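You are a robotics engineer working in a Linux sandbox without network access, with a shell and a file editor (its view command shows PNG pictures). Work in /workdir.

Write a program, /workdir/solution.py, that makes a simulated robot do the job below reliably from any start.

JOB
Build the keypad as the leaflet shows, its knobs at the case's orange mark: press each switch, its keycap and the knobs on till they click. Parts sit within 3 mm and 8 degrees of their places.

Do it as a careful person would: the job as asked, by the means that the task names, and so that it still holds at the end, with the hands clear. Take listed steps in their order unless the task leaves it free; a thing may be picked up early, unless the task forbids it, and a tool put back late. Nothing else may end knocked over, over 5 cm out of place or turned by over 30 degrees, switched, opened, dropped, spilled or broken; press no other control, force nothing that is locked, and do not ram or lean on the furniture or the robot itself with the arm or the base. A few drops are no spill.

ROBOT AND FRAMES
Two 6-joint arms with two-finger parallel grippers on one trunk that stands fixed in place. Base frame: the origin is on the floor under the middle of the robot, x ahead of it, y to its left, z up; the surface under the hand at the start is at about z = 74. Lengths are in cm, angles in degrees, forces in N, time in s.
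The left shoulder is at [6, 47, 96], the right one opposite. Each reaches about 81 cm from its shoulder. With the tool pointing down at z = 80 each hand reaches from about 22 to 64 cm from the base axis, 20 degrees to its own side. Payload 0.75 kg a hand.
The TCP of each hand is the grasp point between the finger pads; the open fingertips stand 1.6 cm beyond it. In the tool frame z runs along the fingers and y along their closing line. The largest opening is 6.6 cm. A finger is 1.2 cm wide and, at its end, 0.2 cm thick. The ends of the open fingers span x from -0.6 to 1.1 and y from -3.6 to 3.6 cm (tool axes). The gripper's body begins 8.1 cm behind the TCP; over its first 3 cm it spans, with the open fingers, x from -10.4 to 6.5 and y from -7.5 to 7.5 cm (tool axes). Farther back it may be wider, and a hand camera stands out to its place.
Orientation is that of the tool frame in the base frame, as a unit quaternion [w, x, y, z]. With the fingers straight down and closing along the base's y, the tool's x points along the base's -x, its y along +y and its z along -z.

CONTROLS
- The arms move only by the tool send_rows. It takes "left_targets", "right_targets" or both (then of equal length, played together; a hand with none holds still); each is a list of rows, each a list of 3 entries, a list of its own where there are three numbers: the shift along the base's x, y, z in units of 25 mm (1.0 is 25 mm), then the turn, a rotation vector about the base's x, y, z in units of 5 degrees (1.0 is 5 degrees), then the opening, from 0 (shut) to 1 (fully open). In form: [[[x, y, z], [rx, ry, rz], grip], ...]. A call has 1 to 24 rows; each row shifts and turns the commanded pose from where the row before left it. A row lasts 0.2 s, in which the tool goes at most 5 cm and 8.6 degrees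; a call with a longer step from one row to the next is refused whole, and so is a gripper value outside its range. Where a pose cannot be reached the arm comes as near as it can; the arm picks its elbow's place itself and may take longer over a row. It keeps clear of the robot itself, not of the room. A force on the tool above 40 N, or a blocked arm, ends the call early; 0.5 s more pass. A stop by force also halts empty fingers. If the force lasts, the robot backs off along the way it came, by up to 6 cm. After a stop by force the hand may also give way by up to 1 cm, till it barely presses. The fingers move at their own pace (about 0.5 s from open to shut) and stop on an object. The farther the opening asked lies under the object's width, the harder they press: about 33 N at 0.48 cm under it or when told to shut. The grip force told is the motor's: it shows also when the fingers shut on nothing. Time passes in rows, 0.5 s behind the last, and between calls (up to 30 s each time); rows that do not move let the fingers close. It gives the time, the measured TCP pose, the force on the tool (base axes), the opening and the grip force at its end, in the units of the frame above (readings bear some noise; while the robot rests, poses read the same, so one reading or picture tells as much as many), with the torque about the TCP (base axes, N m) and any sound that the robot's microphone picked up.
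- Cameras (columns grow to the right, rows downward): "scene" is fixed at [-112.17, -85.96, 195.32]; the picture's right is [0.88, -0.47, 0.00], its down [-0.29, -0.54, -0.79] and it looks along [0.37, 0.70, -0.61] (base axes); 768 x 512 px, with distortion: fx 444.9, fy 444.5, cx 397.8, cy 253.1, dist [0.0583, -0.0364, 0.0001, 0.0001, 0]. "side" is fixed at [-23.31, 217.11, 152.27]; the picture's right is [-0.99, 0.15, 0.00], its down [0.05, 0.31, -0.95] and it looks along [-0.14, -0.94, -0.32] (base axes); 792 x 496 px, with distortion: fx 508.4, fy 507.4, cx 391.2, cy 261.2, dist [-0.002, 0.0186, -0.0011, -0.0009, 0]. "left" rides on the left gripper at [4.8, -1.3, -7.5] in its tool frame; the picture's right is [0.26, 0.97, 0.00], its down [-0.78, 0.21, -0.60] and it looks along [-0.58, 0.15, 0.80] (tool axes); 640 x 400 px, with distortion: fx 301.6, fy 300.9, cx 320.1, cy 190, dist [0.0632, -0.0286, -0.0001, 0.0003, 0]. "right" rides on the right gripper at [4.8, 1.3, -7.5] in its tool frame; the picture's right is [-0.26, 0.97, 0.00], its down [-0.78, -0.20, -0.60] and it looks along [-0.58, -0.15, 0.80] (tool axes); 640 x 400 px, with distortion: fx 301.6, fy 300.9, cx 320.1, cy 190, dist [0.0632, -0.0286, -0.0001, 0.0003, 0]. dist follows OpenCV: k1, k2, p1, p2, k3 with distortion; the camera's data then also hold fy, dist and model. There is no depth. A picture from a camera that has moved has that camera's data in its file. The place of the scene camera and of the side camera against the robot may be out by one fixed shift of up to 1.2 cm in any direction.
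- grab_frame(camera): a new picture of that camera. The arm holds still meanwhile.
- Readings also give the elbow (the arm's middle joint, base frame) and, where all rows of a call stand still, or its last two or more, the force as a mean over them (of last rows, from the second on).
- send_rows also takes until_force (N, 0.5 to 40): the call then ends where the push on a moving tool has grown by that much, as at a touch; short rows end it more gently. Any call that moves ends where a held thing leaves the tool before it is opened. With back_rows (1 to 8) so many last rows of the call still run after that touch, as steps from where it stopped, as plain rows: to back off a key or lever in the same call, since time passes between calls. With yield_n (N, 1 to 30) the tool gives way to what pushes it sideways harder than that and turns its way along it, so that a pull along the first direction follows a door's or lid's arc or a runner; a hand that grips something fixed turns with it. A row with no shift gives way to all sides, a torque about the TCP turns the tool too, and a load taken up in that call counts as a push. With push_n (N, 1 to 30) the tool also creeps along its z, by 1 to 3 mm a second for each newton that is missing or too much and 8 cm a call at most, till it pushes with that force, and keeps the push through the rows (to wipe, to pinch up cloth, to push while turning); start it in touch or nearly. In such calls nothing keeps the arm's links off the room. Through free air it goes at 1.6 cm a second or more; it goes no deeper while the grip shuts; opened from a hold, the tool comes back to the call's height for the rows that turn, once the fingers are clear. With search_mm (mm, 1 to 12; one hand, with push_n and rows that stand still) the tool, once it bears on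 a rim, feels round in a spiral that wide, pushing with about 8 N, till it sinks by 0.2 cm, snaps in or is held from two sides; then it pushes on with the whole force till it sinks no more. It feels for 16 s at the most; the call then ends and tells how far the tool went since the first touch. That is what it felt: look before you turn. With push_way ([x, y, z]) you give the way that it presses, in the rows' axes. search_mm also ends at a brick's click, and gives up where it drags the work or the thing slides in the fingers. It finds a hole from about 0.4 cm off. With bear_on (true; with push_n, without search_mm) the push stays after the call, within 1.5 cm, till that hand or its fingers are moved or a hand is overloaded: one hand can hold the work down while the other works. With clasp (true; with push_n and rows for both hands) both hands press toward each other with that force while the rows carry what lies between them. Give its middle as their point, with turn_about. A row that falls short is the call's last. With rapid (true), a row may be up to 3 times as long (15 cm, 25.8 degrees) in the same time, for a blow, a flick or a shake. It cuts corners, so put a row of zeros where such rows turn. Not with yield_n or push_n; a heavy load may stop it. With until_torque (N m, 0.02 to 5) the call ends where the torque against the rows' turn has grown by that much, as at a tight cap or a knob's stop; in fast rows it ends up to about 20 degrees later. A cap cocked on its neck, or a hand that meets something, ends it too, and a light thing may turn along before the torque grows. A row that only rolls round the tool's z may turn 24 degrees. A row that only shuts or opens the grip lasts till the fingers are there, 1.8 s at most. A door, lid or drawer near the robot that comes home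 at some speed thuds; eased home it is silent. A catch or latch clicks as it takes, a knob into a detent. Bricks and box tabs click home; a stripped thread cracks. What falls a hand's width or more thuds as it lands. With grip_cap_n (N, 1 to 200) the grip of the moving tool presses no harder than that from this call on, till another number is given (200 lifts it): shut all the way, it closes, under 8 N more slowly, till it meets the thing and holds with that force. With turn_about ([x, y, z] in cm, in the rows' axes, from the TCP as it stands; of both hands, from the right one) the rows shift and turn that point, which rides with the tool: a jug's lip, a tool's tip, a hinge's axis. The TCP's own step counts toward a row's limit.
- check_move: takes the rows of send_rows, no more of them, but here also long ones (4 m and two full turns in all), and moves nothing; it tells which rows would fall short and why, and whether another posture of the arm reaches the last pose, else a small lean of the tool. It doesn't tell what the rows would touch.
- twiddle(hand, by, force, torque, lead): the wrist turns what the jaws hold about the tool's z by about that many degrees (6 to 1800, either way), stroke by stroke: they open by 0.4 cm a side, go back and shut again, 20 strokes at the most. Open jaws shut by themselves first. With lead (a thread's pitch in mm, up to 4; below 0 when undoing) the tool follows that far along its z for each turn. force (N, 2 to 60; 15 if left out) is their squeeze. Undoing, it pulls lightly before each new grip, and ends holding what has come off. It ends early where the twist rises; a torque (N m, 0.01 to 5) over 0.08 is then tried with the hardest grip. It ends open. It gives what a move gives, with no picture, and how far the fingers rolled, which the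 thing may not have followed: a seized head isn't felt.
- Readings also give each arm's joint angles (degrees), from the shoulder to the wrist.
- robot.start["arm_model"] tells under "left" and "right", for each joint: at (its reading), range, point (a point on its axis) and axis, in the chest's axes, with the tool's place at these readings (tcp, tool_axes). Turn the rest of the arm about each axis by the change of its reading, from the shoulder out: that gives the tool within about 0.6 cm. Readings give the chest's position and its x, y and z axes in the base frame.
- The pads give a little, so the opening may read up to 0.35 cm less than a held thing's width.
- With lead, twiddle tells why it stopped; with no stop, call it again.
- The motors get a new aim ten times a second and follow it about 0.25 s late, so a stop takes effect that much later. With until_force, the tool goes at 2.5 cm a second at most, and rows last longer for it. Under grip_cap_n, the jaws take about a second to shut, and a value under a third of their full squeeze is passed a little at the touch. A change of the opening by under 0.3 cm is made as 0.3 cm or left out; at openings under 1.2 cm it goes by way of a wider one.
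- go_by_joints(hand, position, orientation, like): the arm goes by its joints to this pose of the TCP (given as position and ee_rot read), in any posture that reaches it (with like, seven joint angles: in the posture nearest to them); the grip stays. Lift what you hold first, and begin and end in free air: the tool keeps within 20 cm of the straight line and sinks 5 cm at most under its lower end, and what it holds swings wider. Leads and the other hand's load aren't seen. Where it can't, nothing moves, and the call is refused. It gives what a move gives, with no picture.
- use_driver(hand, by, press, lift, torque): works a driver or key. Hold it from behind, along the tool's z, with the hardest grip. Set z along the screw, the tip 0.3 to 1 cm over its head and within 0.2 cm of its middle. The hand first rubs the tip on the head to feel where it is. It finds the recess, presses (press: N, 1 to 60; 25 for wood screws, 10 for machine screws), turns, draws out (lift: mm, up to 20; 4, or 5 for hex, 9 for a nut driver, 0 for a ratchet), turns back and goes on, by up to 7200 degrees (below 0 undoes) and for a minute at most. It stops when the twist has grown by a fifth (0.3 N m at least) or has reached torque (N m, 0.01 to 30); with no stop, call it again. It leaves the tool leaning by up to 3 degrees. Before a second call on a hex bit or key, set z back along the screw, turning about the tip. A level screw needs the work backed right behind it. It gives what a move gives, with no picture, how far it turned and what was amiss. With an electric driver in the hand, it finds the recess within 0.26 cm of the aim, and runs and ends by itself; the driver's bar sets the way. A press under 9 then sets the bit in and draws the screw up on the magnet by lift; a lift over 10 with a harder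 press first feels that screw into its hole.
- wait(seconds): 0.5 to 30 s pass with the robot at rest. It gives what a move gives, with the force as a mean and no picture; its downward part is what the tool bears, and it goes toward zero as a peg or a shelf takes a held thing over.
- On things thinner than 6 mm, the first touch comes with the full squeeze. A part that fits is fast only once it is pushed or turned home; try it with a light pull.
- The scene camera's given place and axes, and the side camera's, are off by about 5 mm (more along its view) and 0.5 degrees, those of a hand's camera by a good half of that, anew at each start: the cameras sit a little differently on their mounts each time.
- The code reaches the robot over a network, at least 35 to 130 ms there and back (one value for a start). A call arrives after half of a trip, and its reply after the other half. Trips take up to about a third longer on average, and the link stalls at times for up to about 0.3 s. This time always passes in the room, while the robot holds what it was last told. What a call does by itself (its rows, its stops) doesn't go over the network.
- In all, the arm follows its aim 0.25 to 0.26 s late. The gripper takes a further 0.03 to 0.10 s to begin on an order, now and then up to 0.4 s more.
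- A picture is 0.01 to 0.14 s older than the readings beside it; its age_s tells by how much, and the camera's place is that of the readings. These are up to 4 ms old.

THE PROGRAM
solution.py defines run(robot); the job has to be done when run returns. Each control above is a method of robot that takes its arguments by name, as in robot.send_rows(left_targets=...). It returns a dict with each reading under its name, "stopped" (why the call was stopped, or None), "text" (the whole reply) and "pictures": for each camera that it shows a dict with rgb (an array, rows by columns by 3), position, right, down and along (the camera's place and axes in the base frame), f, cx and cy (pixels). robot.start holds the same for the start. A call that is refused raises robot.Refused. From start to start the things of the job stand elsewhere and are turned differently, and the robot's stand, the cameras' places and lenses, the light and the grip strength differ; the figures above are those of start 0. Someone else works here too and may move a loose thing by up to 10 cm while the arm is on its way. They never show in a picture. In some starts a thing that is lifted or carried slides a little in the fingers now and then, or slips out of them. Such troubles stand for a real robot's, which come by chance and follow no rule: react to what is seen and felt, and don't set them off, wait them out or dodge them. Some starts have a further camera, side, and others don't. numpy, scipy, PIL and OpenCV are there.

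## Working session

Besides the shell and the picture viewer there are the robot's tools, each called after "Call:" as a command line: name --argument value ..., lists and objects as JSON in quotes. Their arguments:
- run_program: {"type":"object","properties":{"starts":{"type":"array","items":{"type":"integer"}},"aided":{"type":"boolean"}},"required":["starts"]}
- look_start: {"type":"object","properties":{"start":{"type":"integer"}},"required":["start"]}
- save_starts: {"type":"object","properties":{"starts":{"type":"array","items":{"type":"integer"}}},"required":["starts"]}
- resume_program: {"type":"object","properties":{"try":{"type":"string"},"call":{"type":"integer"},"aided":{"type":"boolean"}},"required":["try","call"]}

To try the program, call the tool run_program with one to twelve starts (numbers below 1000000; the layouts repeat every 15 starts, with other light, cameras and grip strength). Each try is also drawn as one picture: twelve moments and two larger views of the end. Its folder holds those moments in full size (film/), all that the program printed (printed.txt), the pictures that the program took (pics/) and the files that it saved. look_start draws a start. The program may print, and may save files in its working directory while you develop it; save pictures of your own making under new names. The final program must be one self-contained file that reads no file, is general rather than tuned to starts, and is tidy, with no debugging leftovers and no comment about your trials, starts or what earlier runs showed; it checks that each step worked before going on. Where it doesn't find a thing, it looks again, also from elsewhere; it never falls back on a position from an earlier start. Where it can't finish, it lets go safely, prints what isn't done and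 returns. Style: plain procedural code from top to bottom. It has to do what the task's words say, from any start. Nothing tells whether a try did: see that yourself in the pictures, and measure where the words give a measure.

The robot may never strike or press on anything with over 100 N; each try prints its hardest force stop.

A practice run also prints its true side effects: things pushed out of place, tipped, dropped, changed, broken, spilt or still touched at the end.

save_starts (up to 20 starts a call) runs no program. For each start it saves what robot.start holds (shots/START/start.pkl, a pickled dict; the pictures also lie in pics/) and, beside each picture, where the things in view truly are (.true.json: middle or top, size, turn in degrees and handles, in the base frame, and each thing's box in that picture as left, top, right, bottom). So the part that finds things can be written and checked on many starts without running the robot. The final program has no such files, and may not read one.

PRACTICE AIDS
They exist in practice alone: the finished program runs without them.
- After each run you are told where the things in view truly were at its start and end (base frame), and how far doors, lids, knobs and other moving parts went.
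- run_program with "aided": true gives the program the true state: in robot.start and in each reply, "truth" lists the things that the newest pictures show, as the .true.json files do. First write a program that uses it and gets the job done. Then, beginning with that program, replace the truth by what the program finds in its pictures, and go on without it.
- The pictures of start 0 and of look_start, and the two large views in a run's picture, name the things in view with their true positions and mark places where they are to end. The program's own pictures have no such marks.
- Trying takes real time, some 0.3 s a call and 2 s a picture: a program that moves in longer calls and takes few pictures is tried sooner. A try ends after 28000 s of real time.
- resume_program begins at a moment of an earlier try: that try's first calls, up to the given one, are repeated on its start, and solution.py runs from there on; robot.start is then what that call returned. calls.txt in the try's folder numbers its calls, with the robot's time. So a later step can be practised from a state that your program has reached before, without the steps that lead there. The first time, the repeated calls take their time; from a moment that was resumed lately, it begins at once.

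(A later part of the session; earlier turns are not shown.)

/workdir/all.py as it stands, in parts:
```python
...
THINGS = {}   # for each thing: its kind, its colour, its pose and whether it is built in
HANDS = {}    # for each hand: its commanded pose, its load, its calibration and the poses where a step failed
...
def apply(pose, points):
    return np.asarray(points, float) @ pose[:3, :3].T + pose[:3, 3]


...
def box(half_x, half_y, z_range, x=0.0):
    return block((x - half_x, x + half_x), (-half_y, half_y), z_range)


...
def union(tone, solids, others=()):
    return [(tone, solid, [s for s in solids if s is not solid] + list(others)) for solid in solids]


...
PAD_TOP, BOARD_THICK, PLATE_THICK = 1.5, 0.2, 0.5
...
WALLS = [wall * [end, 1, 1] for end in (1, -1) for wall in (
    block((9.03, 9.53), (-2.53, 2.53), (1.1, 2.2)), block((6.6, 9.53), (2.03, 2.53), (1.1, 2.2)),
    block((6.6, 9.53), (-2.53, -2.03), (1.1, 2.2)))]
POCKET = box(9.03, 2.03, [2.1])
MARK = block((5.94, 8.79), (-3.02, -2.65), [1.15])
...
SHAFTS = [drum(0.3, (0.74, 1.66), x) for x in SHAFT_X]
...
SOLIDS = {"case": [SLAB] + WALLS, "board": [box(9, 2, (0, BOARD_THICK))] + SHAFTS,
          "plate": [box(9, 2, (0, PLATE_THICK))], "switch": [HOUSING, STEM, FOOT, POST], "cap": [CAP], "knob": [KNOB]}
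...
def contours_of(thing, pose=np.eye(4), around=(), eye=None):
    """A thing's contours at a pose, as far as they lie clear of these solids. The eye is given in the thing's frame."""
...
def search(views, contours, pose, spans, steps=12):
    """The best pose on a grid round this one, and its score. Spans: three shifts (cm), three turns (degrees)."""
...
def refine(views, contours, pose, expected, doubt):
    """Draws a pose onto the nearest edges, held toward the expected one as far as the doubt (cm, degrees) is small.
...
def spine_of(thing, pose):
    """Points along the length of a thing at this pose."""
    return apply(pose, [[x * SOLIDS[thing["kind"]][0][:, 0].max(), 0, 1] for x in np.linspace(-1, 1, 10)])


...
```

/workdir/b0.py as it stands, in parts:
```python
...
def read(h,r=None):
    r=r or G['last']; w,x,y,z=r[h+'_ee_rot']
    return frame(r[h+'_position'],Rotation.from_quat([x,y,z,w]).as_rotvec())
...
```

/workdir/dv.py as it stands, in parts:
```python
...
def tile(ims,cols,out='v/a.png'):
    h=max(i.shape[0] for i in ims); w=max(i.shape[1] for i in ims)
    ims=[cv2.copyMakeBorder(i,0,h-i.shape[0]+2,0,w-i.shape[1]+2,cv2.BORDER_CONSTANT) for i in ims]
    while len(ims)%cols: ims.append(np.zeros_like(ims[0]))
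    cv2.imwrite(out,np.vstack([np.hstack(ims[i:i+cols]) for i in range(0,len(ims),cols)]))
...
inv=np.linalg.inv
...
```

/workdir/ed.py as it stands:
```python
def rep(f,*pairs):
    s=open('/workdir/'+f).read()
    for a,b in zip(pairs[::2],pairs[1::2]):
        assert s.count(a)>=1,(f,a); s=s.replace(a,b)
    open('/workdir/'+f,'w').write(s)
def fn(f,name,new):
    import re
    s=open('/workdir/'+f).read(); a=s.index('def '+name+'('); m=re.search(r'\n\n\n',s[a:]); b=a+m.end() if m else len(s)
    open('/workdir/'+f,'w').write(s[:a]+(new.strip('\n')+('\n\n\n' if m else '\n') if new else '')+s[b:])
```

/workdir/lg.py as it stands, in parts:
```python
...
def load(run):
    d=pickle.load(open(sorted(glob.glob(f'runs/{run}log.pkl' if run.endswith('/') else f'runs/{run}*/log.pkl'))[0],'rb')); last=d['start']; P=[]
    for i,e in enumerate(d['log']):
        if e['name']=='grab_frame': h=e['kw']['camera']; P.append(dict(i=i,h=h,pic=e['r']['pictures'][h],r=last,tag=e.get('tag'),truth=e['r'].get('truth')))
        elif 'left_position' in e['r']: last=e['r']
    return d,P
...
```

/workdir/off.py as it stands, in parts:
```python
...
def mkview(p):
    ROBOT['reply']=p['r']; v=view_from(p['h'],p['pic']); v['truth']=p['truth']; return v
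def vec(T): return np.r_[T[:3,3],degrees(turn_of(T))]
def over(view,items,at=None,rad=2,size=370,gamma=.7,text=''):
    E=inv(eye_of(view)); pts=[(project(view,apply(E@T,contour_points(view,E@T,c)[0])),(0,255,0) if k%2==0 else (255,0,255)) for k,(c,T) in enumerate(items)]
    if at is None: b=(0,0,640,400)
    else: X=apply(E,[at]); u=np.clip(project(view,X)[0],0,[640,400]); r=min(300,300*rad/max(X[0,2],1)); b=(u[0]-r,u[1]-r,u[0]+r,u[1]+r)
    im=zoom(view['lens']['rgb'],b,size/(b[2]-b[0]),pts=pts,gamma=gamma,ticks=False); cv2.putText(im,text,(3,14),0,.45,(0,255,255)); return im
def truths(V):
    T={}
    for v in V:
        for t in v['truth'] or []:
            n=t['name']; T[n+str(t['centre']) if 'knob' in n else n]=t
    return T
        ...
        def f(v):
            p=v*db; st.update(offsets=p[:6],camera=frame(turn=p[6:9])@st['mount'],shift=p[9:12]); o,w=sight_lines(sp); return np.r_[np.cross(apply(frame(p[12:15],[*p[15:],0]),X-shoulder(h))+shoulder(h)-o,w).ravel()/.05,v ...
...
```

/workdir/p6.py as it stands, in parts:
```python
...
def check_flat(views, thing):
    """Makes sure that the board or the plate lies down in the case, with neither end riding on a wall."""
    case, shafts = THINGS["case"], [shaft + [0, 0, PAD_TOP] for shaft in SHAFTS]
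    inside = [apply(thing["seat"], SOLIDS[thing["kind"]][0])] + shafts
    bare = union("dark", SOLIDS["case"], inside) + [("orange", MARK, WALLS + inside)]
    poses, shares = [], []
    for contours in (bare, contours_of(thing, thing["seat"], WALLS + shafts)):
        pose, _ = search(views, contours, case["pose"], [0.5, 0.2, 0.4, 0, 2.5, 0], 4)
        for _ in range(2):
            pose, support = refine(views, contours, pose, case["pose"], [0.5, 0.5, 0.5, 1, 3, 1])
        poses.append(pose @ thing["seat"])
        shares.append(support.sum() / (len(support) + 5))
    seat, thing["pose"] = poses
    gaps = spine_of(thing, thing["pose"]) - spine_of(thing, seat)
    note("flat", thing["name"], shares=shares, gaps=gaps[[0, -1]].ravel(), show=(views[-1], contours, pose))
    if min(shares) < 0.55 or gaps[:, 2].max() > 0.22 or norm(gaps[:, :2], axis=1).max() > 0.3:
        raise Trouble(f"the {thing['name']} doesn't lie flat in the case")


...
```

```bash
cd /workdir && cat > t59.py <<'E'
from off import *
import copy,os
if not os.path.exists('/tmp/flat.pkl'):
  out=[]
  for run in [f[5:] for p in ('047','048','049') for f in sorted(glob.glob(f'runs/{p}*/'))]:
    d,P=lg.load(run)
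    for i,x in enumerate(d['notes']):
        if x['a'][0]=='flat':
            H,T=copy.deepcopy(x['state']); HANDS.update(H); THINGS.update(T)
            k=next(j for j,p in enumerate(P) if p['pic'] is x['k']['show'][0]); V=[mkview(P[k-1]),mkview(P[k])]
            t=truths(V)['keypad board' if x['a'][1]=='board' else 'switch plate']['centre'][2]-(76.4 if x['a'][1]=='board' else 75.9)
            out.append((run,i,H,T,V,x['a'][1],t>.15))
  pickle.dump(out,open('/tmp/flat.pkl','wb'))
D=pickle.load(open('/tmp/flat.pkl','rb')); ims=[]
def flat(views,thing,pocket,steps,show=False):
    case, shafts = THINGS["case"], [shaft + [0, 0, PAD_TOP] for shaft in SHAFTS]
    inside = [apply(thing["seat"], SOLIDS[thing["kind"]][0])] + shafts
    bare = union("dark", SOLIDS["case"], inside) + [("orange", MARK, WALLS + inside)]+[('dark',POCKET,[box(6.8,3,[2.1])])]*(pocket and thing['kind']=='board')
    poses=[]; C=(bare, contours_of(thing, thing["seat"], WALLS + shafts))
    for contours,sp in zip(C,(steps,[0.5, 0.2, 0.4, 0, 2.5, 0])):
        pose, _ = search(views, contours, case["pose"], sp, 4)
        for _ in range(2): pose, support = refine(views, contours, pose, case["pose"], [0.5, 0.5, 0.5, 1, 3, 1])
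        poses.append(pose)
    if show:
        print([vec(inv(case['pose'])@p) for p in poses]); ims.extend(over(v,list(zip(C,poses)),None,size=760) for v in views)
    g=spine_of(thing,poses[1]@thing['seat'])-spine_of(thing,poses[0]@thing['seat']); return g[:,2].max(),norm(g[:,:2],axis=1).max()
for k,(pocket,sp) in enumerate(((0,[.5,.2,.4,0,2.5,0]),(0,[.3,.2,.2,0,0,0]),(1,[.3,.2,.2,0,0,0]))):
    R=[]
    for run,i,H,T,V,n,bad in D:
        HANDS.update(H); THINGS.update(T); R.append((bad,*flat(V,THINGS[n],pocket,sp,k==0 and '132' in run and i==37)))
    R=np.array(R); print(pocket,sp,'good',len(R[R[:,0]==0]),np.sort(R[R[:,0]==0,1:],0)[-3:].T.ravel(),'bad',np.sort(R[R[:,0]==1,1:],0)[:3].T.ravel())
tile(ims,2)
E
python t59.py
```

```text
[array([ 0.47, -0.01,  0.06, -0.13, -0.25,  0.05]), array([-0.08, -0.04, -0.15, -0.17,  0.12,  0.06])]
0 [0.5, 0.2, 0.4, 0, 2.5, 0] good 61 [0.06 0.07 0.08 0.11 0.12 0.53] bad [0.43 0.5  0.51 0.1  0.32 0.33]
0 [0.3, 0.2, 0.2, 0, 0, 0] good 61 [0.06 0.07 0.08 0.11 0.12 0.12] bad [0.43 0.5  0.51 0.1  0.32 0.33]
1 [0.3, 0.2, 0.2, 0, 0, 0] good 61 [0.06 0.1  0.1  0.12 0.15 0.16] bad [0.33 0.4  0.5  0.11 0.34 0.37]
```

View /workdir/v/a.png

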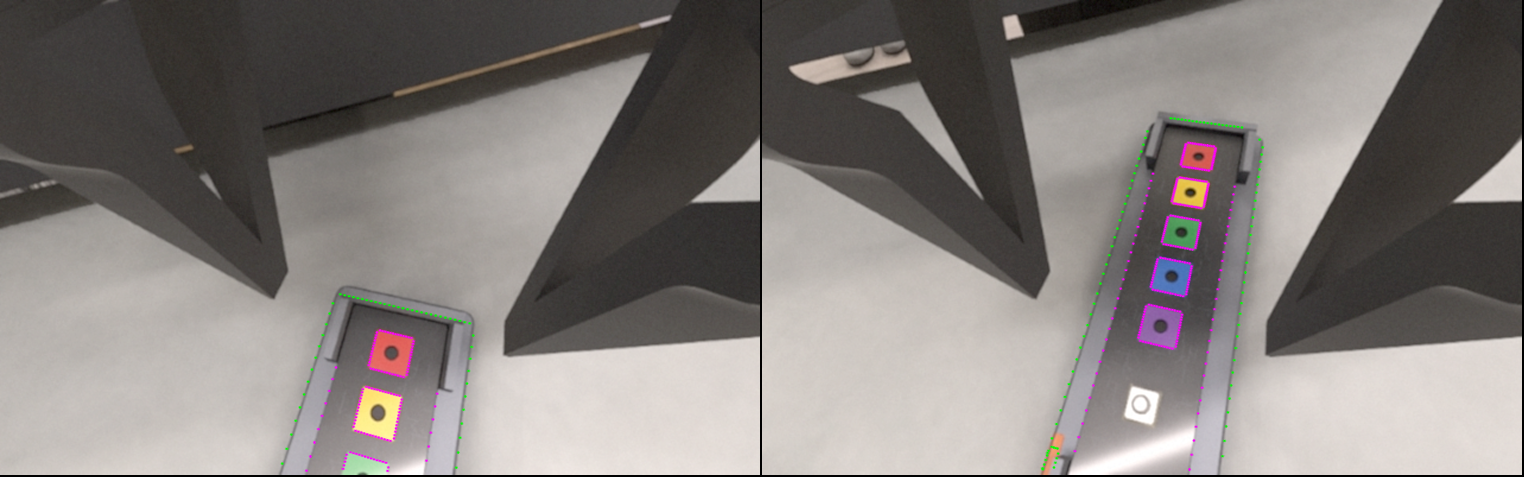

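```bash
cd /workdir && python - <<'E'
from ed import *
rep('p6.py','''    poses, shares = [], []
    for contours in (bare, contours_of(thing, thing["seat"], WALLS + shafts)):
        pose, _ = search(views, contours, case["pose"], [0.5, 0.2, 0.4, 0, 2.5, 0], 4)
''','''    own = contours_of(thing, thing["seat"], WALLS + shafts)
    poses, shares = [], []
    for contours, spans in ((bare, [0.3, 0.2, 0.2, 0, 0, 0]), (own, [0.5, 0.2, 0.4, 0, 2.5, 0])):
        pose, _ = search(views, contours, case["pose"], spans, 4)
''')
E
sh mkf; awk 'length>120' solution.py; grep -n -i 'note\|truth\|open(\|pickle' solution.py; python - <<'E'
import ast,collections
t=ast.parse(open('/workdir/solution.py').read())
loads=collections.Counter(n.id for n in ast.walk(t) if isinstance(n,ast.Name) and isinstance(n.ctx,ast.Load))
print('unused top',[n.name for n in t.body if isinstance(n,ast.FunctionDef) and not loads[n.name]],[m.id for n in t.body if isinstance(n,ast.Assign) for m in ast.walk(n) if isinstance(m,ast.Name) and isinstance(m.ctx,ast.Store) and not loads[m.id]])
for f in t.body:
    if isinstance(f,ast.FunctionDef):
        L={n.id for n in ast.walk(f) if isinstance(n,ast.Name) and isinstance(n.ctx,ast.Load)}
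        S={n.id for n in ast.walk(f) if isinstance(n,ast.Name) and isinstance(n.ctx,ast.Store)}|{a.arg for a in f.args.args}
        if S-L-{'_'}: print(f.name,S-L-{'_'})
E
python -c "import solution"; cp solution.py final2.py; mkdir -p bak/f2; cp p?.py bak/f2/; wc -l solution.py
```

```text
unused top ['run'] []
1610 solution.py
```

Call:
run_program --starts '[150,151,152,153,154,155,156,157,158,159,160,162]'

```text
start 150: the program crashed; ended at 803 s after 479 calls; force stops 0; side effects: pad switch blue is still touched; picture: runs/050_start150/film.png
truly, at the start (base frame, cm): keypad case middle [50.3, 6.7, 75.1], turned -123.0 degrees; keypad board middle [42.5, 31.4, 76.7], turned -112.0 degrees; switch plate middle [50.0, 28.4, 76.0], turned -112.0 degrees; red key switch middle [60.4, -20.0, 75.6], turned -95.0 degrees; yellow key switch middle [61.3, -9.3, 75.6], turned -95.0 degrees; green key switch middle [60.1, -23.6, 75.6], turned -95.0 degrees; blue key switch middle [61.0, -12.9, 75.6], turned -95.0 degrees; red keycap middle [47.4, -10.3, 74.5], turned 129.0 degrees; yellow keycap middle [51.5, -11.9, 74.5], turned 167.0 degrees; green keycap middle [53.9, -6.9, 74.5], turned -24.0 degrees; blue keycap middle [54.3, -23.0, 74.5], turned 54.0 degrees; purple keycap middle [45.8, -17.0, 74.5], turned -3.0 degrees; brass knob middle [34.6, -15.3, 74.8], turned -86.0 degrees; brass knob middle [36.2, -21.8, 74.8], turned -85.0 degrees; switch holder middle [60.7, -16.4, 74.4], turned -95.0 degrees; plate rest middle [46.2, 29.9, 74.9], turned -112.0 degrees
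truly, at the end (base frame, cm): keypad case middle [34.1, -1.2, 75.1], turned -48.0 degrees; keypad board middle [34.1, -1.2, 76.4], turned -48.0 degrees; switch plate middle [34.1, -1.2, 75.9], turned -48.0 degrees; yellow key switch middle [30.6, 2.6, 76.4], turned 42.0 degrees; green key switch middle [32.1, 1.0, 76.4], turned 42.0 degrees; blue key switch middle [32.2, -0.8, 83.3], turned -41.0 degrees; purple key switch middle [60.6, -16.5, 75.6], turned -96.0 degrees; red keycap middle [47.4, -10.3, 74.5], turned 129.0 degrees; yellow keycap middle [51.5, -11.9, 74.5], turned 167.0 degrees; green keycap middle [53.9, -6.9, 74.5], turned -24.0 degrees; blue keycap middle [54.3, -23.0, 74.5], turned 54.0 degrees; purple keycap middle [45.8, -17.0, 74.5], turned -3.0 degrees; brass knob middle [34.6, -15.3, 74.8], turned -86.0 degrees; brass knob middle [36.2, -21.8, 74.8], turned -85.0 degrees; switch holder middle [60.6, -16.5, 74.4], turned -96.0 degrees; plate rest middle [46.2, 29.8, 74.9], turned -112.0 degrees
A step failed: the blue switch doesn't sit in its place
A step failed: the case isn't where it was
Traceback (most recent call last):
  File "solution.py", line 1605, in run
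    if not build_in(part):
           ~~~~~~~~^^^^^^
  File "solution.py", line 1589, in build_in
    if not any(succeeds(recover, hand) for _ in range(3)) and HANDS[hand]["held"]:
           ~~~^^^^^^^^^^^^^^^^^^^^^^^^^^^^^^^^^^^^^^^^^^^
  File "solution.py", line 1589, in <genexpr>
    if not any(succeeds(recover, hand) for _ in range(3)) and HANDS[hand]["held"]:
               ~~~~~~~~^^^^^^^^^^^^^^^
  File "solution.py", line 1574, in succeeds
    step(subject)
    ~~~~^^^^^^^^^
  File "solution.py", line 1530, in recover
    put_down(hand, thing, targets[strain(hand, targets @ HANDS[hand]["grip"]).argmin()])
                                  ~~~~~~^^^^^^^^^^^^^^^^^^^^^^^^^^^^^^^^^^^^^
  File "solution.py", line 1095, in strain
    costs += 10 * np.maximum(KEYPAD_TOP + 0.5 - body[..., 2], 0) * (gap_from(THINGS["case"], body) < 4)
                                                                    ~~~~~~~~^^^^^^^^^^^^^^^^^^^^^^
  File "solution.py", line 795, in gap_from
    flat = inv(level(thing["pose"][:3, 3], yaw_of(thing["pose"])))
                     ~~~~~~~~~~~~~^^^^^^^
TypeError: 'NoneType' object is not subscriptable

start 151: the program ran to its end; ended at 744 s after 435 calls; force stops 0; side effects: none; picture: runs/050_start151/film.png
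truly, at the start (base frame, cm): keypad case middle [55.5, 2.9, 75.1], turned -140.0 degrees; keypad board middle [56.4, 24.7, 76.7], turned -84.0 degrees; switch plate middle [64.3, 25.5, 76.0], turned -84.0 degrees; red key switch middle [57.1, -30.3, 75.6], turned -102.0 degrees; yellow key switch middle [59.3, -19.7, 75.6], turned -102.0 degrees; green key switch middle [56.4, -33.8, 75.6], turned -102.0 degrees; blue key switch middle [58.6, -23.2, 75.6], turned -102.0 degrees; purple key switch middle [57.9, -26.8, 75.6], turned -102.0 degrees; yellow keycap middle [45.5, -19.6, 74.5], turned -68.0 degrees; green keycap middle [52.5, -10.1, 74.5], turned -111.0 degrees; blue keycap middle [36.3, -33.1, 74.5], turned 96.0 degrees; purple keycap middle [42.7, -25.4, 74.5], turned -96.0 degrees; brass knob middle [47.1, -26.3, 74.8], turned 28.0 degrees; switch holder middle [57.9, -26.8, 74.4], turned -102.0 degrees; plate rest middle [60.4, 25.1, 74.9], turned -84.0 degrees
truly, at the end (base frame, cm): keypad case middle [35.4, -6.3, 75.1], turned -48.0 degrees; keypad board middle [35.4, -6.3, 76.4], turned -48.0 degrees; switch plate middle [35.4, -6.3, 75.9], turned -48.0 degrees; red key switch middle [30.4, -0.7, 76.4], turned 42.0 degrees; green key switch middle [56.3, -33.9, 75.6], turned -101.0 degrees; yellow keycap middle [45.5, -19.6, 74.5], turned -68.0 degrees; blue keycap middle [36.3, -33.1, 74.5], turned 96.0 degrees; purple keycap middle [42.7, -25.4, 74.5], turned -96.0 degrees; gold thumb nut middle [46.0, 65.0, 74.6], turned -90.0 degrees; lithium cell middle [53.8, 62.3, 77.6], turned -90.0 degrees; lithium cell middle [53.8, 67.5, 77.6], turned -90.0 degrees; switch holder middle [57.7, -26.9, 74.4], turned -101.0 degrees; lithium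 cell middle [59.2, 62.3, 77.6], turned -90.0 degrees; plate rest middle [60.4, 25.1, 74.9], turned -84.0 degrees; cell block middle [56.5, 67.5, 74.8], turned -90.0 degrees; lithium cell middle [59.2, 67.5, 77.6], turned -90.0 degrees
A step failed: stopped in row 17 (right hand): the held thing left the tool; the commanded pose is now the measured one
A step failed: the yellow switch is out of reach
A step failed: the yellow switch is out of reach
A step failed: the yellow switch is out of reach
A step failed: the yellow switch is out of reach
A step failed: the yellow switch is out of reach
A step failed: the yellow switch is out of reach
A step failed: the yellow switch is out of reach
A step failed: the yellow switch is out of reach
A step failed: the yellow switch is out of reach
A step failed: the yellow switch is out of reach
A step failed: the yellow switch is out of reach
A step failed: the yellow switch is out of reach
A step failed: the yellow switch is out of reach
A step failed: the yellow switch is out of reach
A step failed: the yellow switch is out of reach
A step failed: the yellow switch is out of reach
Not built in: yellow switch, green switch, blue switch, purple switch, red cap, yellow cap, green cap, blue cap, purple cap, inner knob, outer knob

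start 152: the program ran to its end; ended at 1316 s after 825 calls; force stops 0; side effects: none; picture: runs/050_start152/film.png
truly, at the start (base frame, cm): keypad case middle [45.5, 9.5, 75.1], turned 164.0 degrees; keypad board middle [39.2, 29.9, 76.7], turned -117.0 degrees; switch plate middle [46.3, 26.3, 76.0], turned -117.0 degrees; red key switch middle [62.4, -20.8, 75.6], turned -83.0 degrees; yellow key switch middle [61.2, -10.1, 75.6], turned -83.0 degrees; green key switch middle [62.8, -24.4, 75.6], turned -83.0 degrees; blue key switch middle [61.6, -13.7, 75.6], turned -83.0 degrees; purple key switch middle [62.0, -17.2, 75.6], turned -83.0 degrees; red keycap middle [46.5, -10.8, 74.5], turned 117.0 degrees; yellow keycap middle [40.6, -14.3, 74.5], turned 93.0 degrees; green keycap middle [55.0, -1.7, 74.5], turned 137.0 degrees; blue keycap middle [53.4, -34.8, 74.5], turned 6.0 degrees; purple keycap middle [52.7, -18.1, 74.5], turned -65.0 degrees; brass knob middle [47.4, -5.9, 74.8], turned -122.0 degrees; brass knob middle [29.5, -14.1, 74.8], turned 138.0 degrees; plate rest middle [42.8, 28.1, 74.9], turned -117.0 degrees
truly, at the end (base frame, cm): keypad case middle [31.3, 0.1, 75.1], turned 129.0 degrees; keypad board middle [31.4, 0.2, 76.4], turned 129.0 degrees; switch plate middle [31.4, 0.2, 75.9], turned 129.0 degrees; red key switch middle [36.0, -5.6, 76.4], turned 39.0 degrees; yellow key switch middle [34.6, -3.9, 76.4], turned 39.0 degrees; green key switch middle [33.2, -2.2, 76.4], turned 39.0 degrees; blue key switch middle [31.9, -0.5, 76.4], turned 39.0 degrees; purple key switch middle [30.5, 1.3, 76.4], turned 39.0 degrees; red keycap middle [36.0, -5.6, 77.5], turned 128.0 degrees; yellow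 keycap middle [34.6, -3.9, 77.5], turned 39.0 degrees; green keycap middle [33.2, -2.2, 77.5], turned -51.0 degrees; blue keycap middle [31.9, -0.5, 77.5], turned 39.0 degrees; purple keycap middle [30.5, 1.3, 77.5], turned -52.0 degrees; brass knob middle [26.7, 5.9, 77.2], turned -53.0 degrees; brass knob middle [28.6, 3.6, 77.2], turned 43.0 degrees; plate rest middle [42.8, 28.1, 74.9], turned -117.0 degrees
The keypad is built.

start 153: the program ran to its end; ended at 1584 s after 974 calls; force stops 0; side effects: none; picture: runs/050_start153/film.png
truly, at the start (base frame, cm): keypad case middle [50.0, 12.3, 75.1], turned -28.0 degrees; keypad board middle [36.4, 30.2, 76.7], turned -56.0 degrees; switch plate middle [43.0, 34.8, 76.0], turned -56.0 degrees; red key switch middle [60.2, -20.8, 75.6], turned -93.0 degrees; yellow key switch middle [60.7, -10.0, 75.6], turned -93.0 degrees; green key switch middle [60.0, -24.4, 75.6], turned -93.0 degrees; blue key switch middle [60.5, -13.6, 75.6], turned -93.0 degrees; purple key switch middle [60.4, -17.2, 75.6], turned -93.0 degrees; red keycap middle [47.4, -9.7, 74.5], turned 98.0 degrees; yellow keycap middle [44.8, -21.3, 74.5], turned 103.0 degrees; green keycap middle [58.2, 0.3, 74.5], turned 110.0 degrees; blue keycap middle [47.1, -16.8, 74.5], turned -82.0 degrees; purple keycap middle [39.8, -19.3, 74.5], turned -73.0 degrees; brass knob middle [47.2, -4.1, 74.8], turned -9.0 degrees; brass knob middle [38.9, -4.3, 74.8], turned -19.0 degrees; switch holder middle [60.4, -17.2, 74.4], turned -93.0 degrees
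truly, at the end (base frame, cm): keypad case middle [30.5, -3.6, 75.1], turned 67.0 degrees; keypad board middle [30.4, -3.6, 76.4], turned 67.0 degrees; switch plate middle [30.4, -3.6, 75.9], turned 67.0 degrees; green keycap middle [29.3, -6.3, 77.5], turned -23.0 degrees; blue keycap middle [30.1, -4.3, 77.5], turned 158.0 degrees; purple keycap middle [31.0, -2.3, 77.5], turned -23.0 degrees; brass knob middle [33.3, 3.3, 77.2], turned -175.0 degrees; brass knob middle [32.1, 0.5, 77.2], turned 153.0 degrees; plate rest middle [39.7, 32.5, 74.9], turned -56.0 degrees; gold thumb nut middle [46.0, 70.0, 74.6], turned -90.0 degrees; lithium cell middle [53.8, 67.3, 77.6], turned -90.0 degrees; lithium cell middle [59.2, 67.3, 77.6], turned -90.0 degrees; lithium cell middle [53.8, 72.5, 77.6], turned -90.0 degrees; cell block middle [56.5, 72.5, 74.8], turned -90.0 degrees; lithium cell middle [59.2, 72.5, 77.6], turned -90.0 degrees; switch holder middle [60.0, -17.6, 74.4], turned -93.0 degrees
A step failed: stopped in row 16 (right hand): the held thing left the tool; the commanded pose is now the measured one
The keypad is built.

start 154: the program ran to its end; ended at 1363 s after 848 calls; force stops 0; side effects: none; picture: runs/050_start154/film.png
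truly, at the start (base frame, cm): keypad case middle [53.2, 1.1, 75.1], turned -19.0 degrees; keypad board middle [48.3, 23.0, 76.7], turned -123.0 degrees; switch plate middle [55.0, 18.7, 76.0], turned -123.0 degrees; red key switch middle [59.7, -30.2, 75.6], turned -117.0 degrees; green key switch middle [58.1, -33.4, 75.6], turned -117.0 degrees; purple key switch middle [61.3, -27.0, 75.6], turned -117.0 degrees; red keycap middle [48.5, -16.0, 74.5], turned -86.0 degrees; green keycap middle [48.0, -9.1, 74.5], turned 176.0 degrees; blue keycap middle [41.8, -38.0, 74.5], turned -159.0 degrees; purple keycap middle [43.2, -31.1, 74.5], turned -116.0 degrees; brass knob middle [48.4, -22.3, 74.8], turned -107.0 degrees; brass knob middle [41.7, -26.6, 74.8], turned -143.0 degrees; plate rest middle [51.6, 20.8, 74.9], turned -123.0 degrees; switch holder middle [61.3, -27.0, 74.4], turned -117.0 degrees; leaflet middle [78.5, 3.5, 87.3], turned -91.0 degrees
truly, at the end (base frame, cm): keypad case middle [35.3, 1.2, 75.1], turned -31.0 degrees; keypad board middle [35.4, 1.3, 76.4], turned -31.0 degrees; switch plate middle [35.4, 1.3, 75.9], turned -31.0 degrees; gold thumb nut middle [46.0, 60.0, 74.6], turned -90.0 degrees; lithium cell middle [53.8, 57.3, 77.6], turned -90.0 degrees; lithium cell middle [53.8, 62.5, 77.6], turned -90.0 degrees; lithium cell middle [59.2, 57.3, 77.6], turned -90.0 degrees; lithium cell middle [53.8, 67.7, 77.6], turned -90.0 degrees; cell block middle [56.5, 62.5, 74.8], turned -90.0 degrees; plate rest middle [51.6, 20.8, 74.9], turned -123.0 degrees; lithium cell middle [59.2, 62.5, 77.6], turned -90.0 degrees; switch holder middle [61.0, -27.0, 74.4], turned -115.0 degrees; lithium cell middle [59.2, 67.7, 77.6],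 turned -90.0 degrees
The keypad is built.

start 155: the program ran to its end; ended at 875 s after 472 calls; force stops 0; side effects: none; picture: runs/050_start155/film.png
truly, at the start (base frame, cm): keypad case middle [52.5, 3.6, 75.1], turned -15.0 degrees; keypad board middle [50.5, 28.1, 76.7], turned -72.0 degrees; switch plate middle [58.1, 30.5, 76.0], turned -72.0 degrees; red key switch middle [60.0, -24.8, 75.6], turned -102.0 degrees; yellow key switch middle [62.2, -14.3, 75.6], turned -102.0 degrees; green key switch middle [59.2, -28.4, 75.6], turned -102.0 degrees; blue key switch middle [61.4, -17.8, 75.6], turned -102.0 degrees; purple key switch middle [60.7, -21.3, 75.6], turned -102.0 degrees; red keycap middle [44.2, -6.0, 74.5], turned 3.0 degrees; yellow keycap middle [43.1, -21.8, 74.5], turned -59.0 degrees; green keycap middle [61.0, -5.8, 74.5], turned -68.0 degrees; blue keycap middle [49.4, -29.5, 74.5], turned -40.0 degrees; purple keycap middle [51.9, -21.4, 74.5], turned 123.0 degrees; brass knob middle [53.7, -15.4, 74.8], turned -92.0 degrees; brass knob middle [39.8, -15.7, 74.8], turned 132.0 degrees; switch holder middle [60.7, -21.3, 74.4], turned -102.0 degrees
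truly, at the end (base frame, cm): keypad case middle [38.5, 3.3, 75.1], turned 33.0 degrees; keypad board middle [38.5, 3.3, 76.4], turned 32.0 degrees; switch plate middle [38.5, 3.3, 75.9], turned 33.0 degrees; yellow key switch middle [65.7, 4.1, 74.9], turned 39.0 degrees; blue key switch middle [61.4, -17.9, 75.6], turned -101.0 degrees; purple key switch middle [60.6, -21.4, 75.6], turned -101.0 degrees; red keycap middle [44.2, -6.0, 74.5], turned 3.0 degrees; yellow keycap middle [43.1, -21.8, 74.5], turned -59.0 degrees; green keycap middle [61.0, -5.8, 74.5], turned -68.0 degrees; blue keycap middle [49.4, -29.5, 74.5], turned -40.0 degrees; purple keycap middle [51.9, -21.4, 74.5], turned 123.0 degrees; brass knob middle [53.7, -15.4, 74.8], turned -92.0 degrees; brass knob middle [39.8, -15.7, 74.8], turned 132.0 degrees; gold thumb nut middle [46.0, 65.0, 74.6], turned -90.0 degrees; lithium cell middle [53.8, 62.3, 77.6], turned -90.0 degrees; plate rest middle [54.3, 29.3, 74.9], turned -72.0 degrees
A step failed: the board doesn't lie flat in the case
A step failed: stopped in row 12 (right hand): the held thing left the tool; the commanded pose is now the measured one
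A step failed: the yellow switch is out of reach
A step failed: the yellow switch is out of reach
A step failed: the yellow switch is out of reach
A step failed: the yellow switch is out of reach
A step failed: the yellow switch is out of reach
A step failed: the yellow switch is out of reach
A step failed: the yellow switch is out of reach
A step failed: the yellow switch is out of reach
Not built in: yellow switch, green switch, blue switch, purple switch, red cap, yellow cap, green cap, blue cap, purple cap, inner knob, outer knob

start 156: the program ran to its end; ended at 2064 s after 1192 calls; force stops 0; side effects: none; picture: runs/050_start156/film.png
truly, at the start (base frame, cm): keypad case middle [46.5, 6.2, 75.1], turned -163.0 degrees; keypad board middle [56.0, 30.6, 76.7], turned -78.0 degrees; switch plate middle [63.8, 32.3, 76.0], turned -78.0 degrees; red key switch middle [64.5, -17.9, 75.6], turned -81.0 degrees; yellow key switch middle [62.9, -7.2, 75.6], turned -81.0 degrees; green key switch middle [65.1, -21.5, 75.6], turned -81.0 degrees; blue key switch middle [63.4, -10.8, 75.6], turned -81.0 degrees; purple key switch middle [64.0, -14.4, 75.6], turned -81.0 degrees; red keycap middle [37.6, -2.6, 74.5], turned -147.0 degrees; yellow keycap middle [58.4, -22.3, 74.5], turned -105.0 degrees; green keycap middle [42.8, -5.6, 74.5], turned 73.0 degrees; blue keycap middle [47.4, -34.5, 74.5], turned -75.0 degrees; purple keycap middle [46.9, -11.0, 74.5], turned 8.0 degrees; brass knob middle [29.9, -2.7, 74.8], turned -69.0 degrees; brass knob middle [55.9, -6.7, 74.8], turned -114.0 degrees; plate rest middle [59.9, 31.4, 74.9], turned -78.0 degrees
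truly, at the end (base frame, cm): keypad case middle [28.9, 12.0, 75.1], turned 103.0 degrees; keypad board middle [28.9, 12.0, 76.4], turned 103.0 degrees; switch plate middle [28.9, 12.0, 75.9], turned 103.0 degrees; red key switch middle [30.6, 4.8, 76.4], turned 12.0 degrees; yellow key switch middle [30.1, 6.9, 76.4], turned 13.0 degrees; green key switch middle [29.6, 9.1, 76.4], turned 14.0 degrees; blue key switch middle [29.1, 11.2, 76.4], turned 13.0 degrees; purple key switch middle [28.6, 13.4, 76.4], turned -167.0 degrees; red keycap middle [30.6, 4.8, 77.5], turned -77.0 degrees; yellow keycap middle [30.1, 6.9, 77.5], turned 13.0 degrees; green keycap middle [29.6, 9.1, 77.5], turned -167.0 degrees; blue keycap middle [29.1, 11.2, 77.5], turned 103.0 degrees; purple keycap middle [28.6, 13.4, 77.5], turned 13.0 degrees; brass knob middle [27.2, 19.2, 77.2], turned 124.0 degrees; brass knob middle [27.9, 16.3, 77.2], turned -7.0 degrees; gold thumb nut middle [46.0, 70.0, 74.6], turned -90.0 degrees
A step failed: the purple switch doesn't go in
A step failed: stopped in row 6 (right hand): the held thing left the tool; the commanded pose is now the measured one
The keypad is built.

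start 157: the program ran to its end; ended at 1487 s after 876 calls; force stops 0; side effects: none; picture: runs/050_start157/film.png
truly, at the start (base frame, cm): keypad case middle [51.0, 18.0, 75.1], turned 89.0 degrees; keypad board middle [46.5, 42.3, 76.7], turned -97.0 degrees; switch plate middle [54.4, 41.4, 76.0], turned -97.0 degrees; red key switch middle [58.1, -2.1, 75.6], turned -96.0 degrees; yellow key switch middle [59.2, 8.6, 75.6], turned -96.0 degrees; green key switch middle [57.7, -5.7, 75.6], turned -96.0 degrees; blue key switch middle [58.9, 5.0, 75.6], turned -96.0 degrees; purple key switch middle [58.5, 1.4, 75.6], turned -96.0 degrees; red keycap middle [45.1, -2.9, 74.5], turned -95.0 degrees; yellow keycap middle [36.6, -9.8, 74.5], turned -40.0 degrees; green keycap middle [40.6, 4.8, 74.5], turned 72.0 degrees; blue keycap middle [53.4, -15.4, 74.5], turned 144.0 degrees; purple keycap middle [40.9, -6.4, 74.5], turned -128.0 degrees; brass knob middle [31.3, -3.7, 74.8], turned -163.0 degrees; brass knob middle [43.6, -10.5, 74.8], turned 12.0 degrees; switch holder middle [58.5, 1.4, 74.4], turned -96.0 degrees
truly, at the end (base frame, cm): keypad case middle [28.7, 10.3, 75.1], turned 102.0 degrees; keypad board middle [28.7, 10.2, 76.4], turned 102.0 degrees; switch plate middle [28.7, 10.2, 75.9], turned 102.0 degrees; red key switch middle [30.3, 3.0, 76.4], turned -78.0 degrees; yellow key switch middle [29.8, 5.1, 76.4], turned 12.0 degrees; green key switch middle [29.3, 7.3, 76.4], turned 12.0 degrees; blue key switch middle [28.9, 9.4, 76.4], turned 12.0 degrees; purple key switch middle [28.4, 11.6, 76.4], turned 12.0 degrees; red keycap middle [30.3, 3.0, 77.5], turned -78.0 degrees; yellow keycap middle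 [29.8, 5.1, 77.5], turned -78.0 degrees; green keycap middle [29.3, 7.3, 77.5], turned -168.0 degrees; blue keycap middle [28.9, 9.4, 77.5], turned -168.0 degrees; purple keycap middle [28.4, 11.6, 77.5], turned 12.0 degrees; brass knob middle [27.2, 17.5, 77.2], turned -16.0 degrees; brass knob middle [27.8, 14.5, 77.2], turned 7.0 degrees; plate rest middle [50.4, 41.9, 74.9], turned -97.0 degrees
A step failed: the left hand can't get down to its place
The keypad is built.

start 158: the program ran to its end; ended at 1567 s after 901 calls; force stops 0; side effects: none; picture: runs/050_start158/film.png
truly, at the start (base frame, cm): keypad case middle [51.7, 8.7, 75.1], turned -57.0 degrees; keypad board middle [43.8, 34.1, 76.7], turned -65.0 degrees; switch plate middle [51.0, 37.5, 76.0], turned -65.0 degrees; red key switch middle [60.0, -16.3, 75.6], turned -81.0 degrees; yellow key switch middle [58.4, -5.6, 75.6], turned -81.0 degrees; green key switch middle [60.6, -19.9, 75.6], turned -81.0 degrees; blue key switch middle [58.9, -9.2, 75.6], turned -81.0 degrees; purple key switch middle [59.5, -12.8, 75.6], turned -81.0 degrees; red keycap middle [33.4, 1.8, 74.5], turned 9.0 degrees; yellow keycap middle [35.8, -15.0, 74.5], turned -97.0 degrees; green keycap middle [49.7, -5.5, 74.5], turned -121.0 degrees; blue keycap middle [62.0, -26.8, 74.5], turned -165.0 degrees; purple keycap middle [51.5, -22.7, 74.5], turned -97.0 degrees; brass knob middle [40.7, -8.8, 74.8], turned -166.0 degrees; brass knob middle [28.5, -16.9, 74.8], turned 129.0 degrees; switch holder middle [59.5, -12.8, 74.4], turned -81.0 degrees
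truly, at the end (base frame, cm): keypad case middle [30.9, 1.1, 75.1], turned -81.0 degrees; keypad board middle [30.9, 1.1, 76.4], turned -81.0 degrees; switch plate middle [30.9, 1.1, 75.9], turned -81.0 degrees; red key switch middle [29.8, 8.4, 76.4], turned 9.0 degrees; yellow key switch middle [30.1, 6.2, 76.4], turned 9.0 degrees; green key switch middle [30.4, 4.0, 76.4], turned 9.0 degrees; blue key switch middle [30.8, 1.9, 76.4], turned 9.0 degrees; purple key switch middle [31.1, -0.3, 76.4], turned 9.0 degrees; red keycap middle [29.8, 8.4, 77.5], turned -171.0 degrees; yellow keycap middle [30.1, 6.2, 77.5], turned 99.0 degrees; green keycap middle [30.4, 4.0, 77.5], turned -81.0 degrees; blue keycap middle [30.8, 1.9, 77.5], turned -81.0 degrees; purple keycap middle [31.1, -0.3, 77.5], turned 9.0 degrees; brass knob middle [31.6, -3.3, 77.2], turned -136.0 degrees; brass knob middle [32.1, -6.2, 77.2], turned 1.0 degrees; plate rest middle [47.4, 35.8, 74.9], turned -65.0 degrees
A step failed: the yellow cap isn't where it was
The keypad is built.

start 159: the program ran to its end; ended at 1929 s after 1139 calls; force stops 0; side effects: none; picture: runs/050_start159/film.png
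truly, at the start (base frame, cm): keypad case middle [52.0, 4.7, 75.1], turned -131.0 degrees; keypad board middle [41.8, 28.7, 76.7], turned -93.0 degrees; switch plate middle [49.8, 28.3, 76.0], turned -93.0 degrees; red key switch middle [59.5, -25.1, 75.6], turned -90.0 degrees; yellow key switch middle [59.5, -14.3, 75.6], turned -90.0 degrees; green key switch middle [59.5, -28.7, 75.6], turned -90.0 degrees; blue key switch middle [59.5, -17.9, 75.6], turned -90.0 degrees; purple key switch middle [59.5, -21.5, 75.6], turned -90.0 degrees; red keycap middle [37.6, -12.3, 74.5], turned 46.0 degrees; yellow keycap middle [49.2, -22.4, 74.5], turned 158.0 degrees; green keycap middle [53.2, -12.6, 74.5], turned -9.0 degrees; blue keycap middle [43.8, -32.1, 74.5], turned -107.0 degrees; purple keycap middle [46.7, -7.9, 74.5], turned -127.0 degrees; brass knob middle [35.5, -2.7, 74.8], turned -130.0 degrees; brass knob middle [42.5, -12.3, 74.8], turned -166.0 degrees; switch holder middle [59.5, -21.5, 74.4], turned -90.0 degrees
truly, at the end (base frame, cm): keypad case middle [32.7, -2.5, 75.1], turned 180.0 degrees; keypad board middle [32.7, -2.5, 76.4], turned 180.0 degrees; switch plate middle [32.6, -2.6, 75.9], turned 180.0 degrees; red key switch middle [40.1, -2.6, 76.4], turned -91.0 degrees; yellow key switch middle [37.9, -2.6, 76.4], turned -91.0 degrees; green key switch middle [35.7, -2.6, 76.4], turned -92.0 degrees; blue key switch middle [33.5, -2.5, 76.4], turned -90.0 degrees; purple key switch middle [31.3, -2.5, 76.4], turned 179.0 degrees; red keycap middle [40.1, -2.6, 77.5], turned 180.0 degrees; yellow keycap middle [37.9, -2.6, 77.5], turned 89.0 degrees; green keycap middle [35.7, -2.6, 77.5], turned -90.0 degrees; blue keycap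 middle [33.5, -2.5, 77.5], turned 0.0 degrees; purple keycap middle [31.3, -2.5, 77.5], turned -1.0 degrees; brass knob middle [28.3, -2.5, 77.2], turned -38.0 degrees; brass knob middle [25.3, -2.5, 77.2], turned -46.0 degrees; plate rest middle [45.8, 28.5, 74.9], turned -93.0 degrees
A step failed: the blue switch doesn't go in
A step failed: stopped in row 9 (right hand): the held thing left the tool; the commanded pose is now the measured one
A step failed: stopped in row 14 (right hand): the held thing left the tool; the commanded pose is now the measured one
The keypad is built.

start 160: the program ran to its end; ended at 1607 s after 963 calls; force stops 0; side effects: none; picture: runs/050_start160/film.png
truly, at the start (base frame, cm): keypad case middle [46.3, 3.5, 75.1], turned 147.0 degrees; keypad board middle [52.1, 31.5, 76.7], turned -104.0 degrees; switch plate middle [59.9, 29.7, 76.0], turned -104.0 degrees; red key switch middle [62.5, -23.9, 75.6], turned -89.0 degrees; yellow key switch middle [62.2, -13.1, 75.6], turned -89.0 degrees; green key switch middle [62.5, -27.5, 75.6], turned -89.0 degrees; blue key switch middle [62.3, -16.7, 75.6], turned -89.0 degrees; purple key switch middle [62.4, -20.3, 75.6], turned -89.0 degrees; red keycap middle [56.6, -14.4, 74.5], turned -65.0 degrees; yellow keycap middle [49.5, -18.8, 74.5], turned -26.0 degrees; green keycap middle [47.2, -12.8, 74.5], turned -138.0 degrees; blue keycap middle [45.5, -31.8, 74.5], turned 161.0 degrees; purple keycap middle [51.1, -24.9, 74.5], turned 70.0 degrees; brass knob middle [56.9, -8.3, 74.8], turned -128.0 degrees; brass knob middle [44.9, -22.1, 74.8], turned 122.0 degrees; switch holder middle [62.4, -20.3, 74.4], turned -89.0 degrees
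truly, at the end (base frame, cm): keypad case middle [32.9, -2.3, 75.1], turned 136.0 degrees; keypad board middle [32.9, -2.2, 76.4], turned 136.0 degrees; switch plate middle [32.9, -2.2, 75.9], turned 136.0 degrees; red key switch middle [38.2, -7.4, 76.4], turned 46.0 degrees; yellow key switch middle [36.6, -5.8, 76.4], turned -134.0 degrees; green key switch middle [35.0, -4.3, 76.4], turned 46.0 degrees; blue key switch middle [33.5, -2.8, 76.4], turned 45.0 degrees; purple key switch middle [31.9, -1.2, 76.4], turned 47.0 degrees; red keycap middle [38.2, -7.4, 77.5], turned 45.0 degrees; yellow keycap middle [36.6, -5.8, 77.5], turned 45.0 degrees; green keycap middle [35.0, -4.3, 77.5], turned -134.0 degrees; blue keycap middle [33.5, -2.8, 77.5], turned 135.0 degrees; purple keycap middle [31.9, -1.2, 77.5], turned 136.0 degrees; brass knob middle [29.7, 0.8, 77.2], turned -25.0 degrees; brass knob middle [27.6, 2.9, 77.2], turned 49.0 degrees; gold thumb nut middle [46.0, 65.0, 74.6], turned -90.0 degrees
A step failed: the case isn't where it was
A step failed: stopped in row 6 (right hand): the held thing left the tool; the commanded pose is now the measured one
The keypad is built.

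start 162: the program ran to its end; ended at 1478 s after 879 calls; force stops 0; side effects: none; picture: runs/050_start162/film.png
truly, at the start (base frame, cm): keypad case middle [43.1, -1.0, 75.1], turned -7.0 degrees; keypad board middle [51.2, 21.1, 76.7], turned -100.0 degrees; switch plate middle [59.0, 19.8, 76.0], turned -100.0 degrees; red key switch middle [62.5, -24.2, 75.6], turned -97.0 degrees; yellow key switch middle [63.9, -13.5, 75.6], turned -97.0 degrees; green key switch middle [62.1, -27.8, 75.6], turned -97.0 degrees; blue key switch middle [63.4, -17.1, 75.6], turned -97.0 degrees; purple key switch middle [63.0, -20.6, 75.6], turned -97.0 degrees; red keycap middle [44.8, -25.1, 74.5], turned 114.0 degrees; yellow keycap middle [55.5, -21.1, 74.5], turned 42.0 degrees; green keycap middle [57.1, -8.1, 74.5], turned -134.0 degrees; blue keycap middle [56.3, -28.2, 74.5], turned 95.0 degrees; purple keycap middle [54.6, -14.2, 74.5], turned 3.0 degrees; brass knob middle [46.5, -18.8, 74.8], turned -127.0 degrees; brass knob middle [39.3, -22.6, 74.8], turned 84.0 degrees; plate rest middle [55.1, 20.4, 74.9], turned -100.0 degrees
truly, at the end (base frame, cm): keypad case middle [34.6, -4.6, 75.1], turned -44.0 degrees; keypad board middle [34.6, -4.6, 76.4], turned -44.0 degrees; switch plate middle [34.6, -4.6, 75.9], turned -44.0 degrees; red key switch middle [29.3, 0.6, 76.4], turned 45.0 degrees; yellow key switch middle [30.9, -0.9, 76.4], turned 46.0 degrees; green key switch middle [32.5, -2.5, 76.4], turned 46.0 degrees; blue key switch middle [34.1, -4.0, 76.4], turned 46.0 degrees; purple key switch middle [35.6, -5.5, 76.4], turned -134.0 degrees; red keycap middle [29.3, 0.6, 77.5], turned 46.0 degrees; yellow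 keycap middle [30.9, -0.9, 77.5], turned 136.0 degrees; green keycap middle [32.5, -2.5, 77.5], turned -44.0 degrees; blue keycap middle [34.1, -4.0, 77.5], turned -134.0 degrees; purple keycap middle [35.6, -5.5, 77.5], turned -44.0 degrees; brass knob middle [37.8, -7.6, 77.2], turned -58.0 degrees; brass knob middle [39.9, -9.7, 77.2], turned -6.0 degrees; gold thumb nut middle [46.0, 60.0, 74.6], turned -90.0 degrees
A step failed: the inner knob isn't where it was
The keypad is built.
```

```bash
cd /workdir && cat raw.py; for s in 150 151 155; do ls runs/050_start$s/pics/*.png | tail -32 | xargs -n1 basename | tr '\n' ' ' | sed 's/.png//g; s/_left/L/g; s/_right/R/g'; echo; done; tail -5 runs/050_start151/calls.txt | cut -c1-200
```

```text
# python pp.py RUN cols width id id ... : raw pictures of a run
import sys,glob,cv2,numpy as np
from dv import zoom,tile
ims=[]
for i in sys.argv[4:]:
    f=glob.glob(f'runs/{sys.argv[1]}/pics/{int(i):03d}_*.png')[0]
    im=zoom(cv2.imread(f)[...,::-1].copy(),(0,0,640,400),int(sys.argv[3])/int(sys.argv[2])/640,gamma=.75,ticks=False); cv2.putText(im,i,(4,16),0,.5,(0,255,255)); ims.append(im)
tile(ims,int(sys.argv[2]))
225L 231L 248L 253L 261R 270R 278R 305R 310R 326R 333R 342R 350R 363R 368R 384R 391R 400R 407R 421R 426R 445R 451R 461R 468R 488R 493R 497R 501R 510L 519L 525L 
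203L 210L 220L 225L 230L 253L 259L 267R 283R 290R 304R 307R 323R 329R 358R 370L 373L 376L 379L 382L 385L 388L 393R 396R 399R 402R 405R 408R 411R 417R 421R 426R 
275L 282L 298L 303L 307L 322L 328L 334R 344R 350R 370R 375R 391R 398R 407R 420L 423L 426L 429L 432L 435L 438L 443R 446R 449R 452R 455R 458R 461R 467L 472L 477L 
431 734.5 s go_by_joints
432 738.4 s send_rows
433 739.3 s send_rows
434 740.1 s go_by_joints
435 744.3 s send_rows
```

View /workdir/runs/050_start151/film.png

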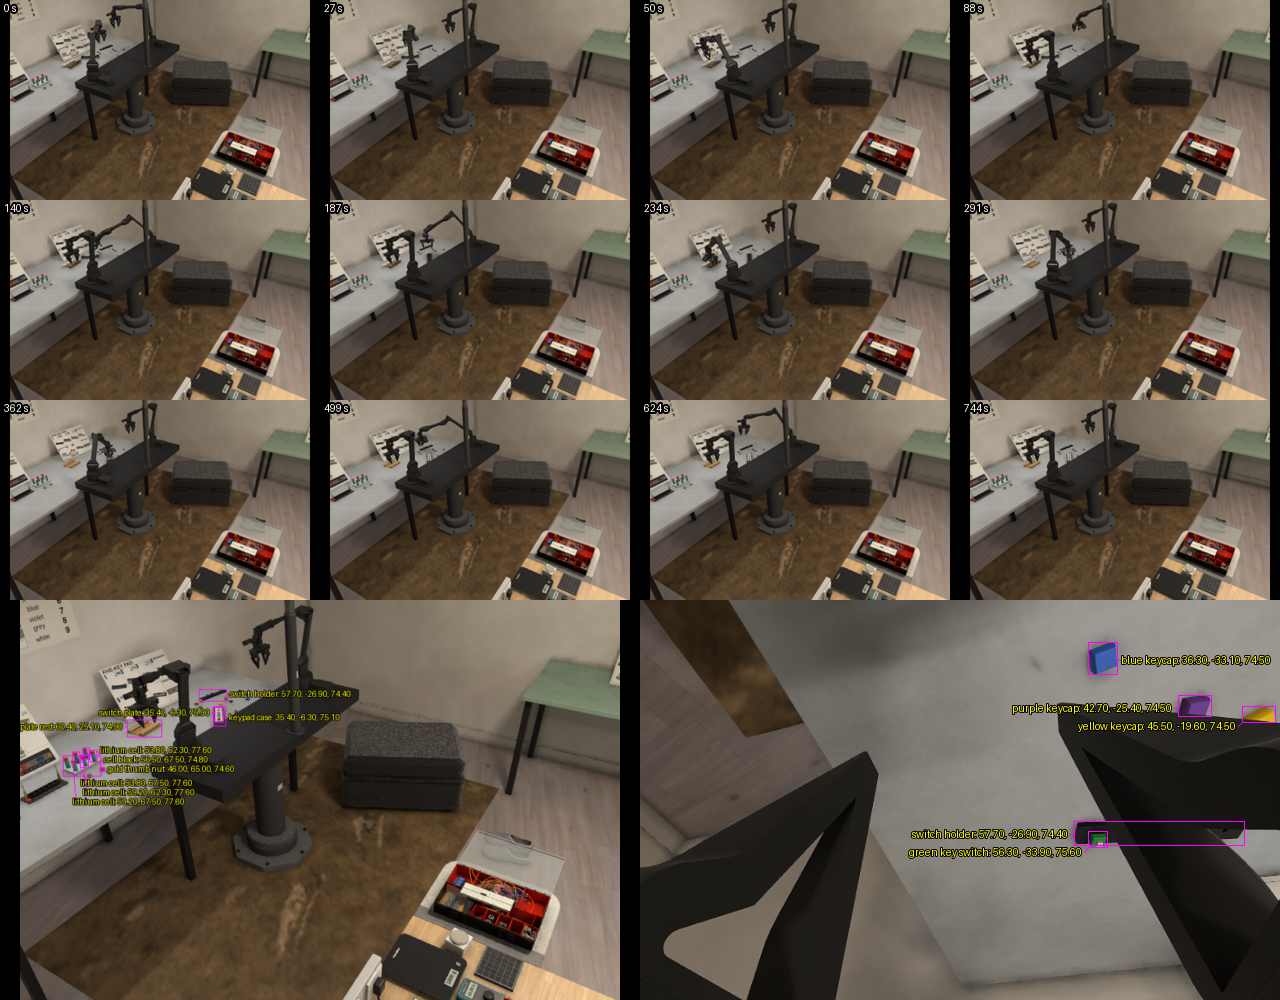

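```bash
cd /workdir && python raw.py 050_start151 3 1440 417 421 426 && cp v/a.png v/b1.png && python raw.py 050_start155 3 1440 467 472 477 && cp v/a.png v/b2.png && python raw.py 050_start150 3 1440 468 488 497 510 519 525 && python -c "
import cv2,numpy as np
cv2.imwrite('v/a.png',np.vstack([cv2.imread(f'v/{n}.png') for n in ('b1','b2','a')]))"
```

```text
(no output)
```

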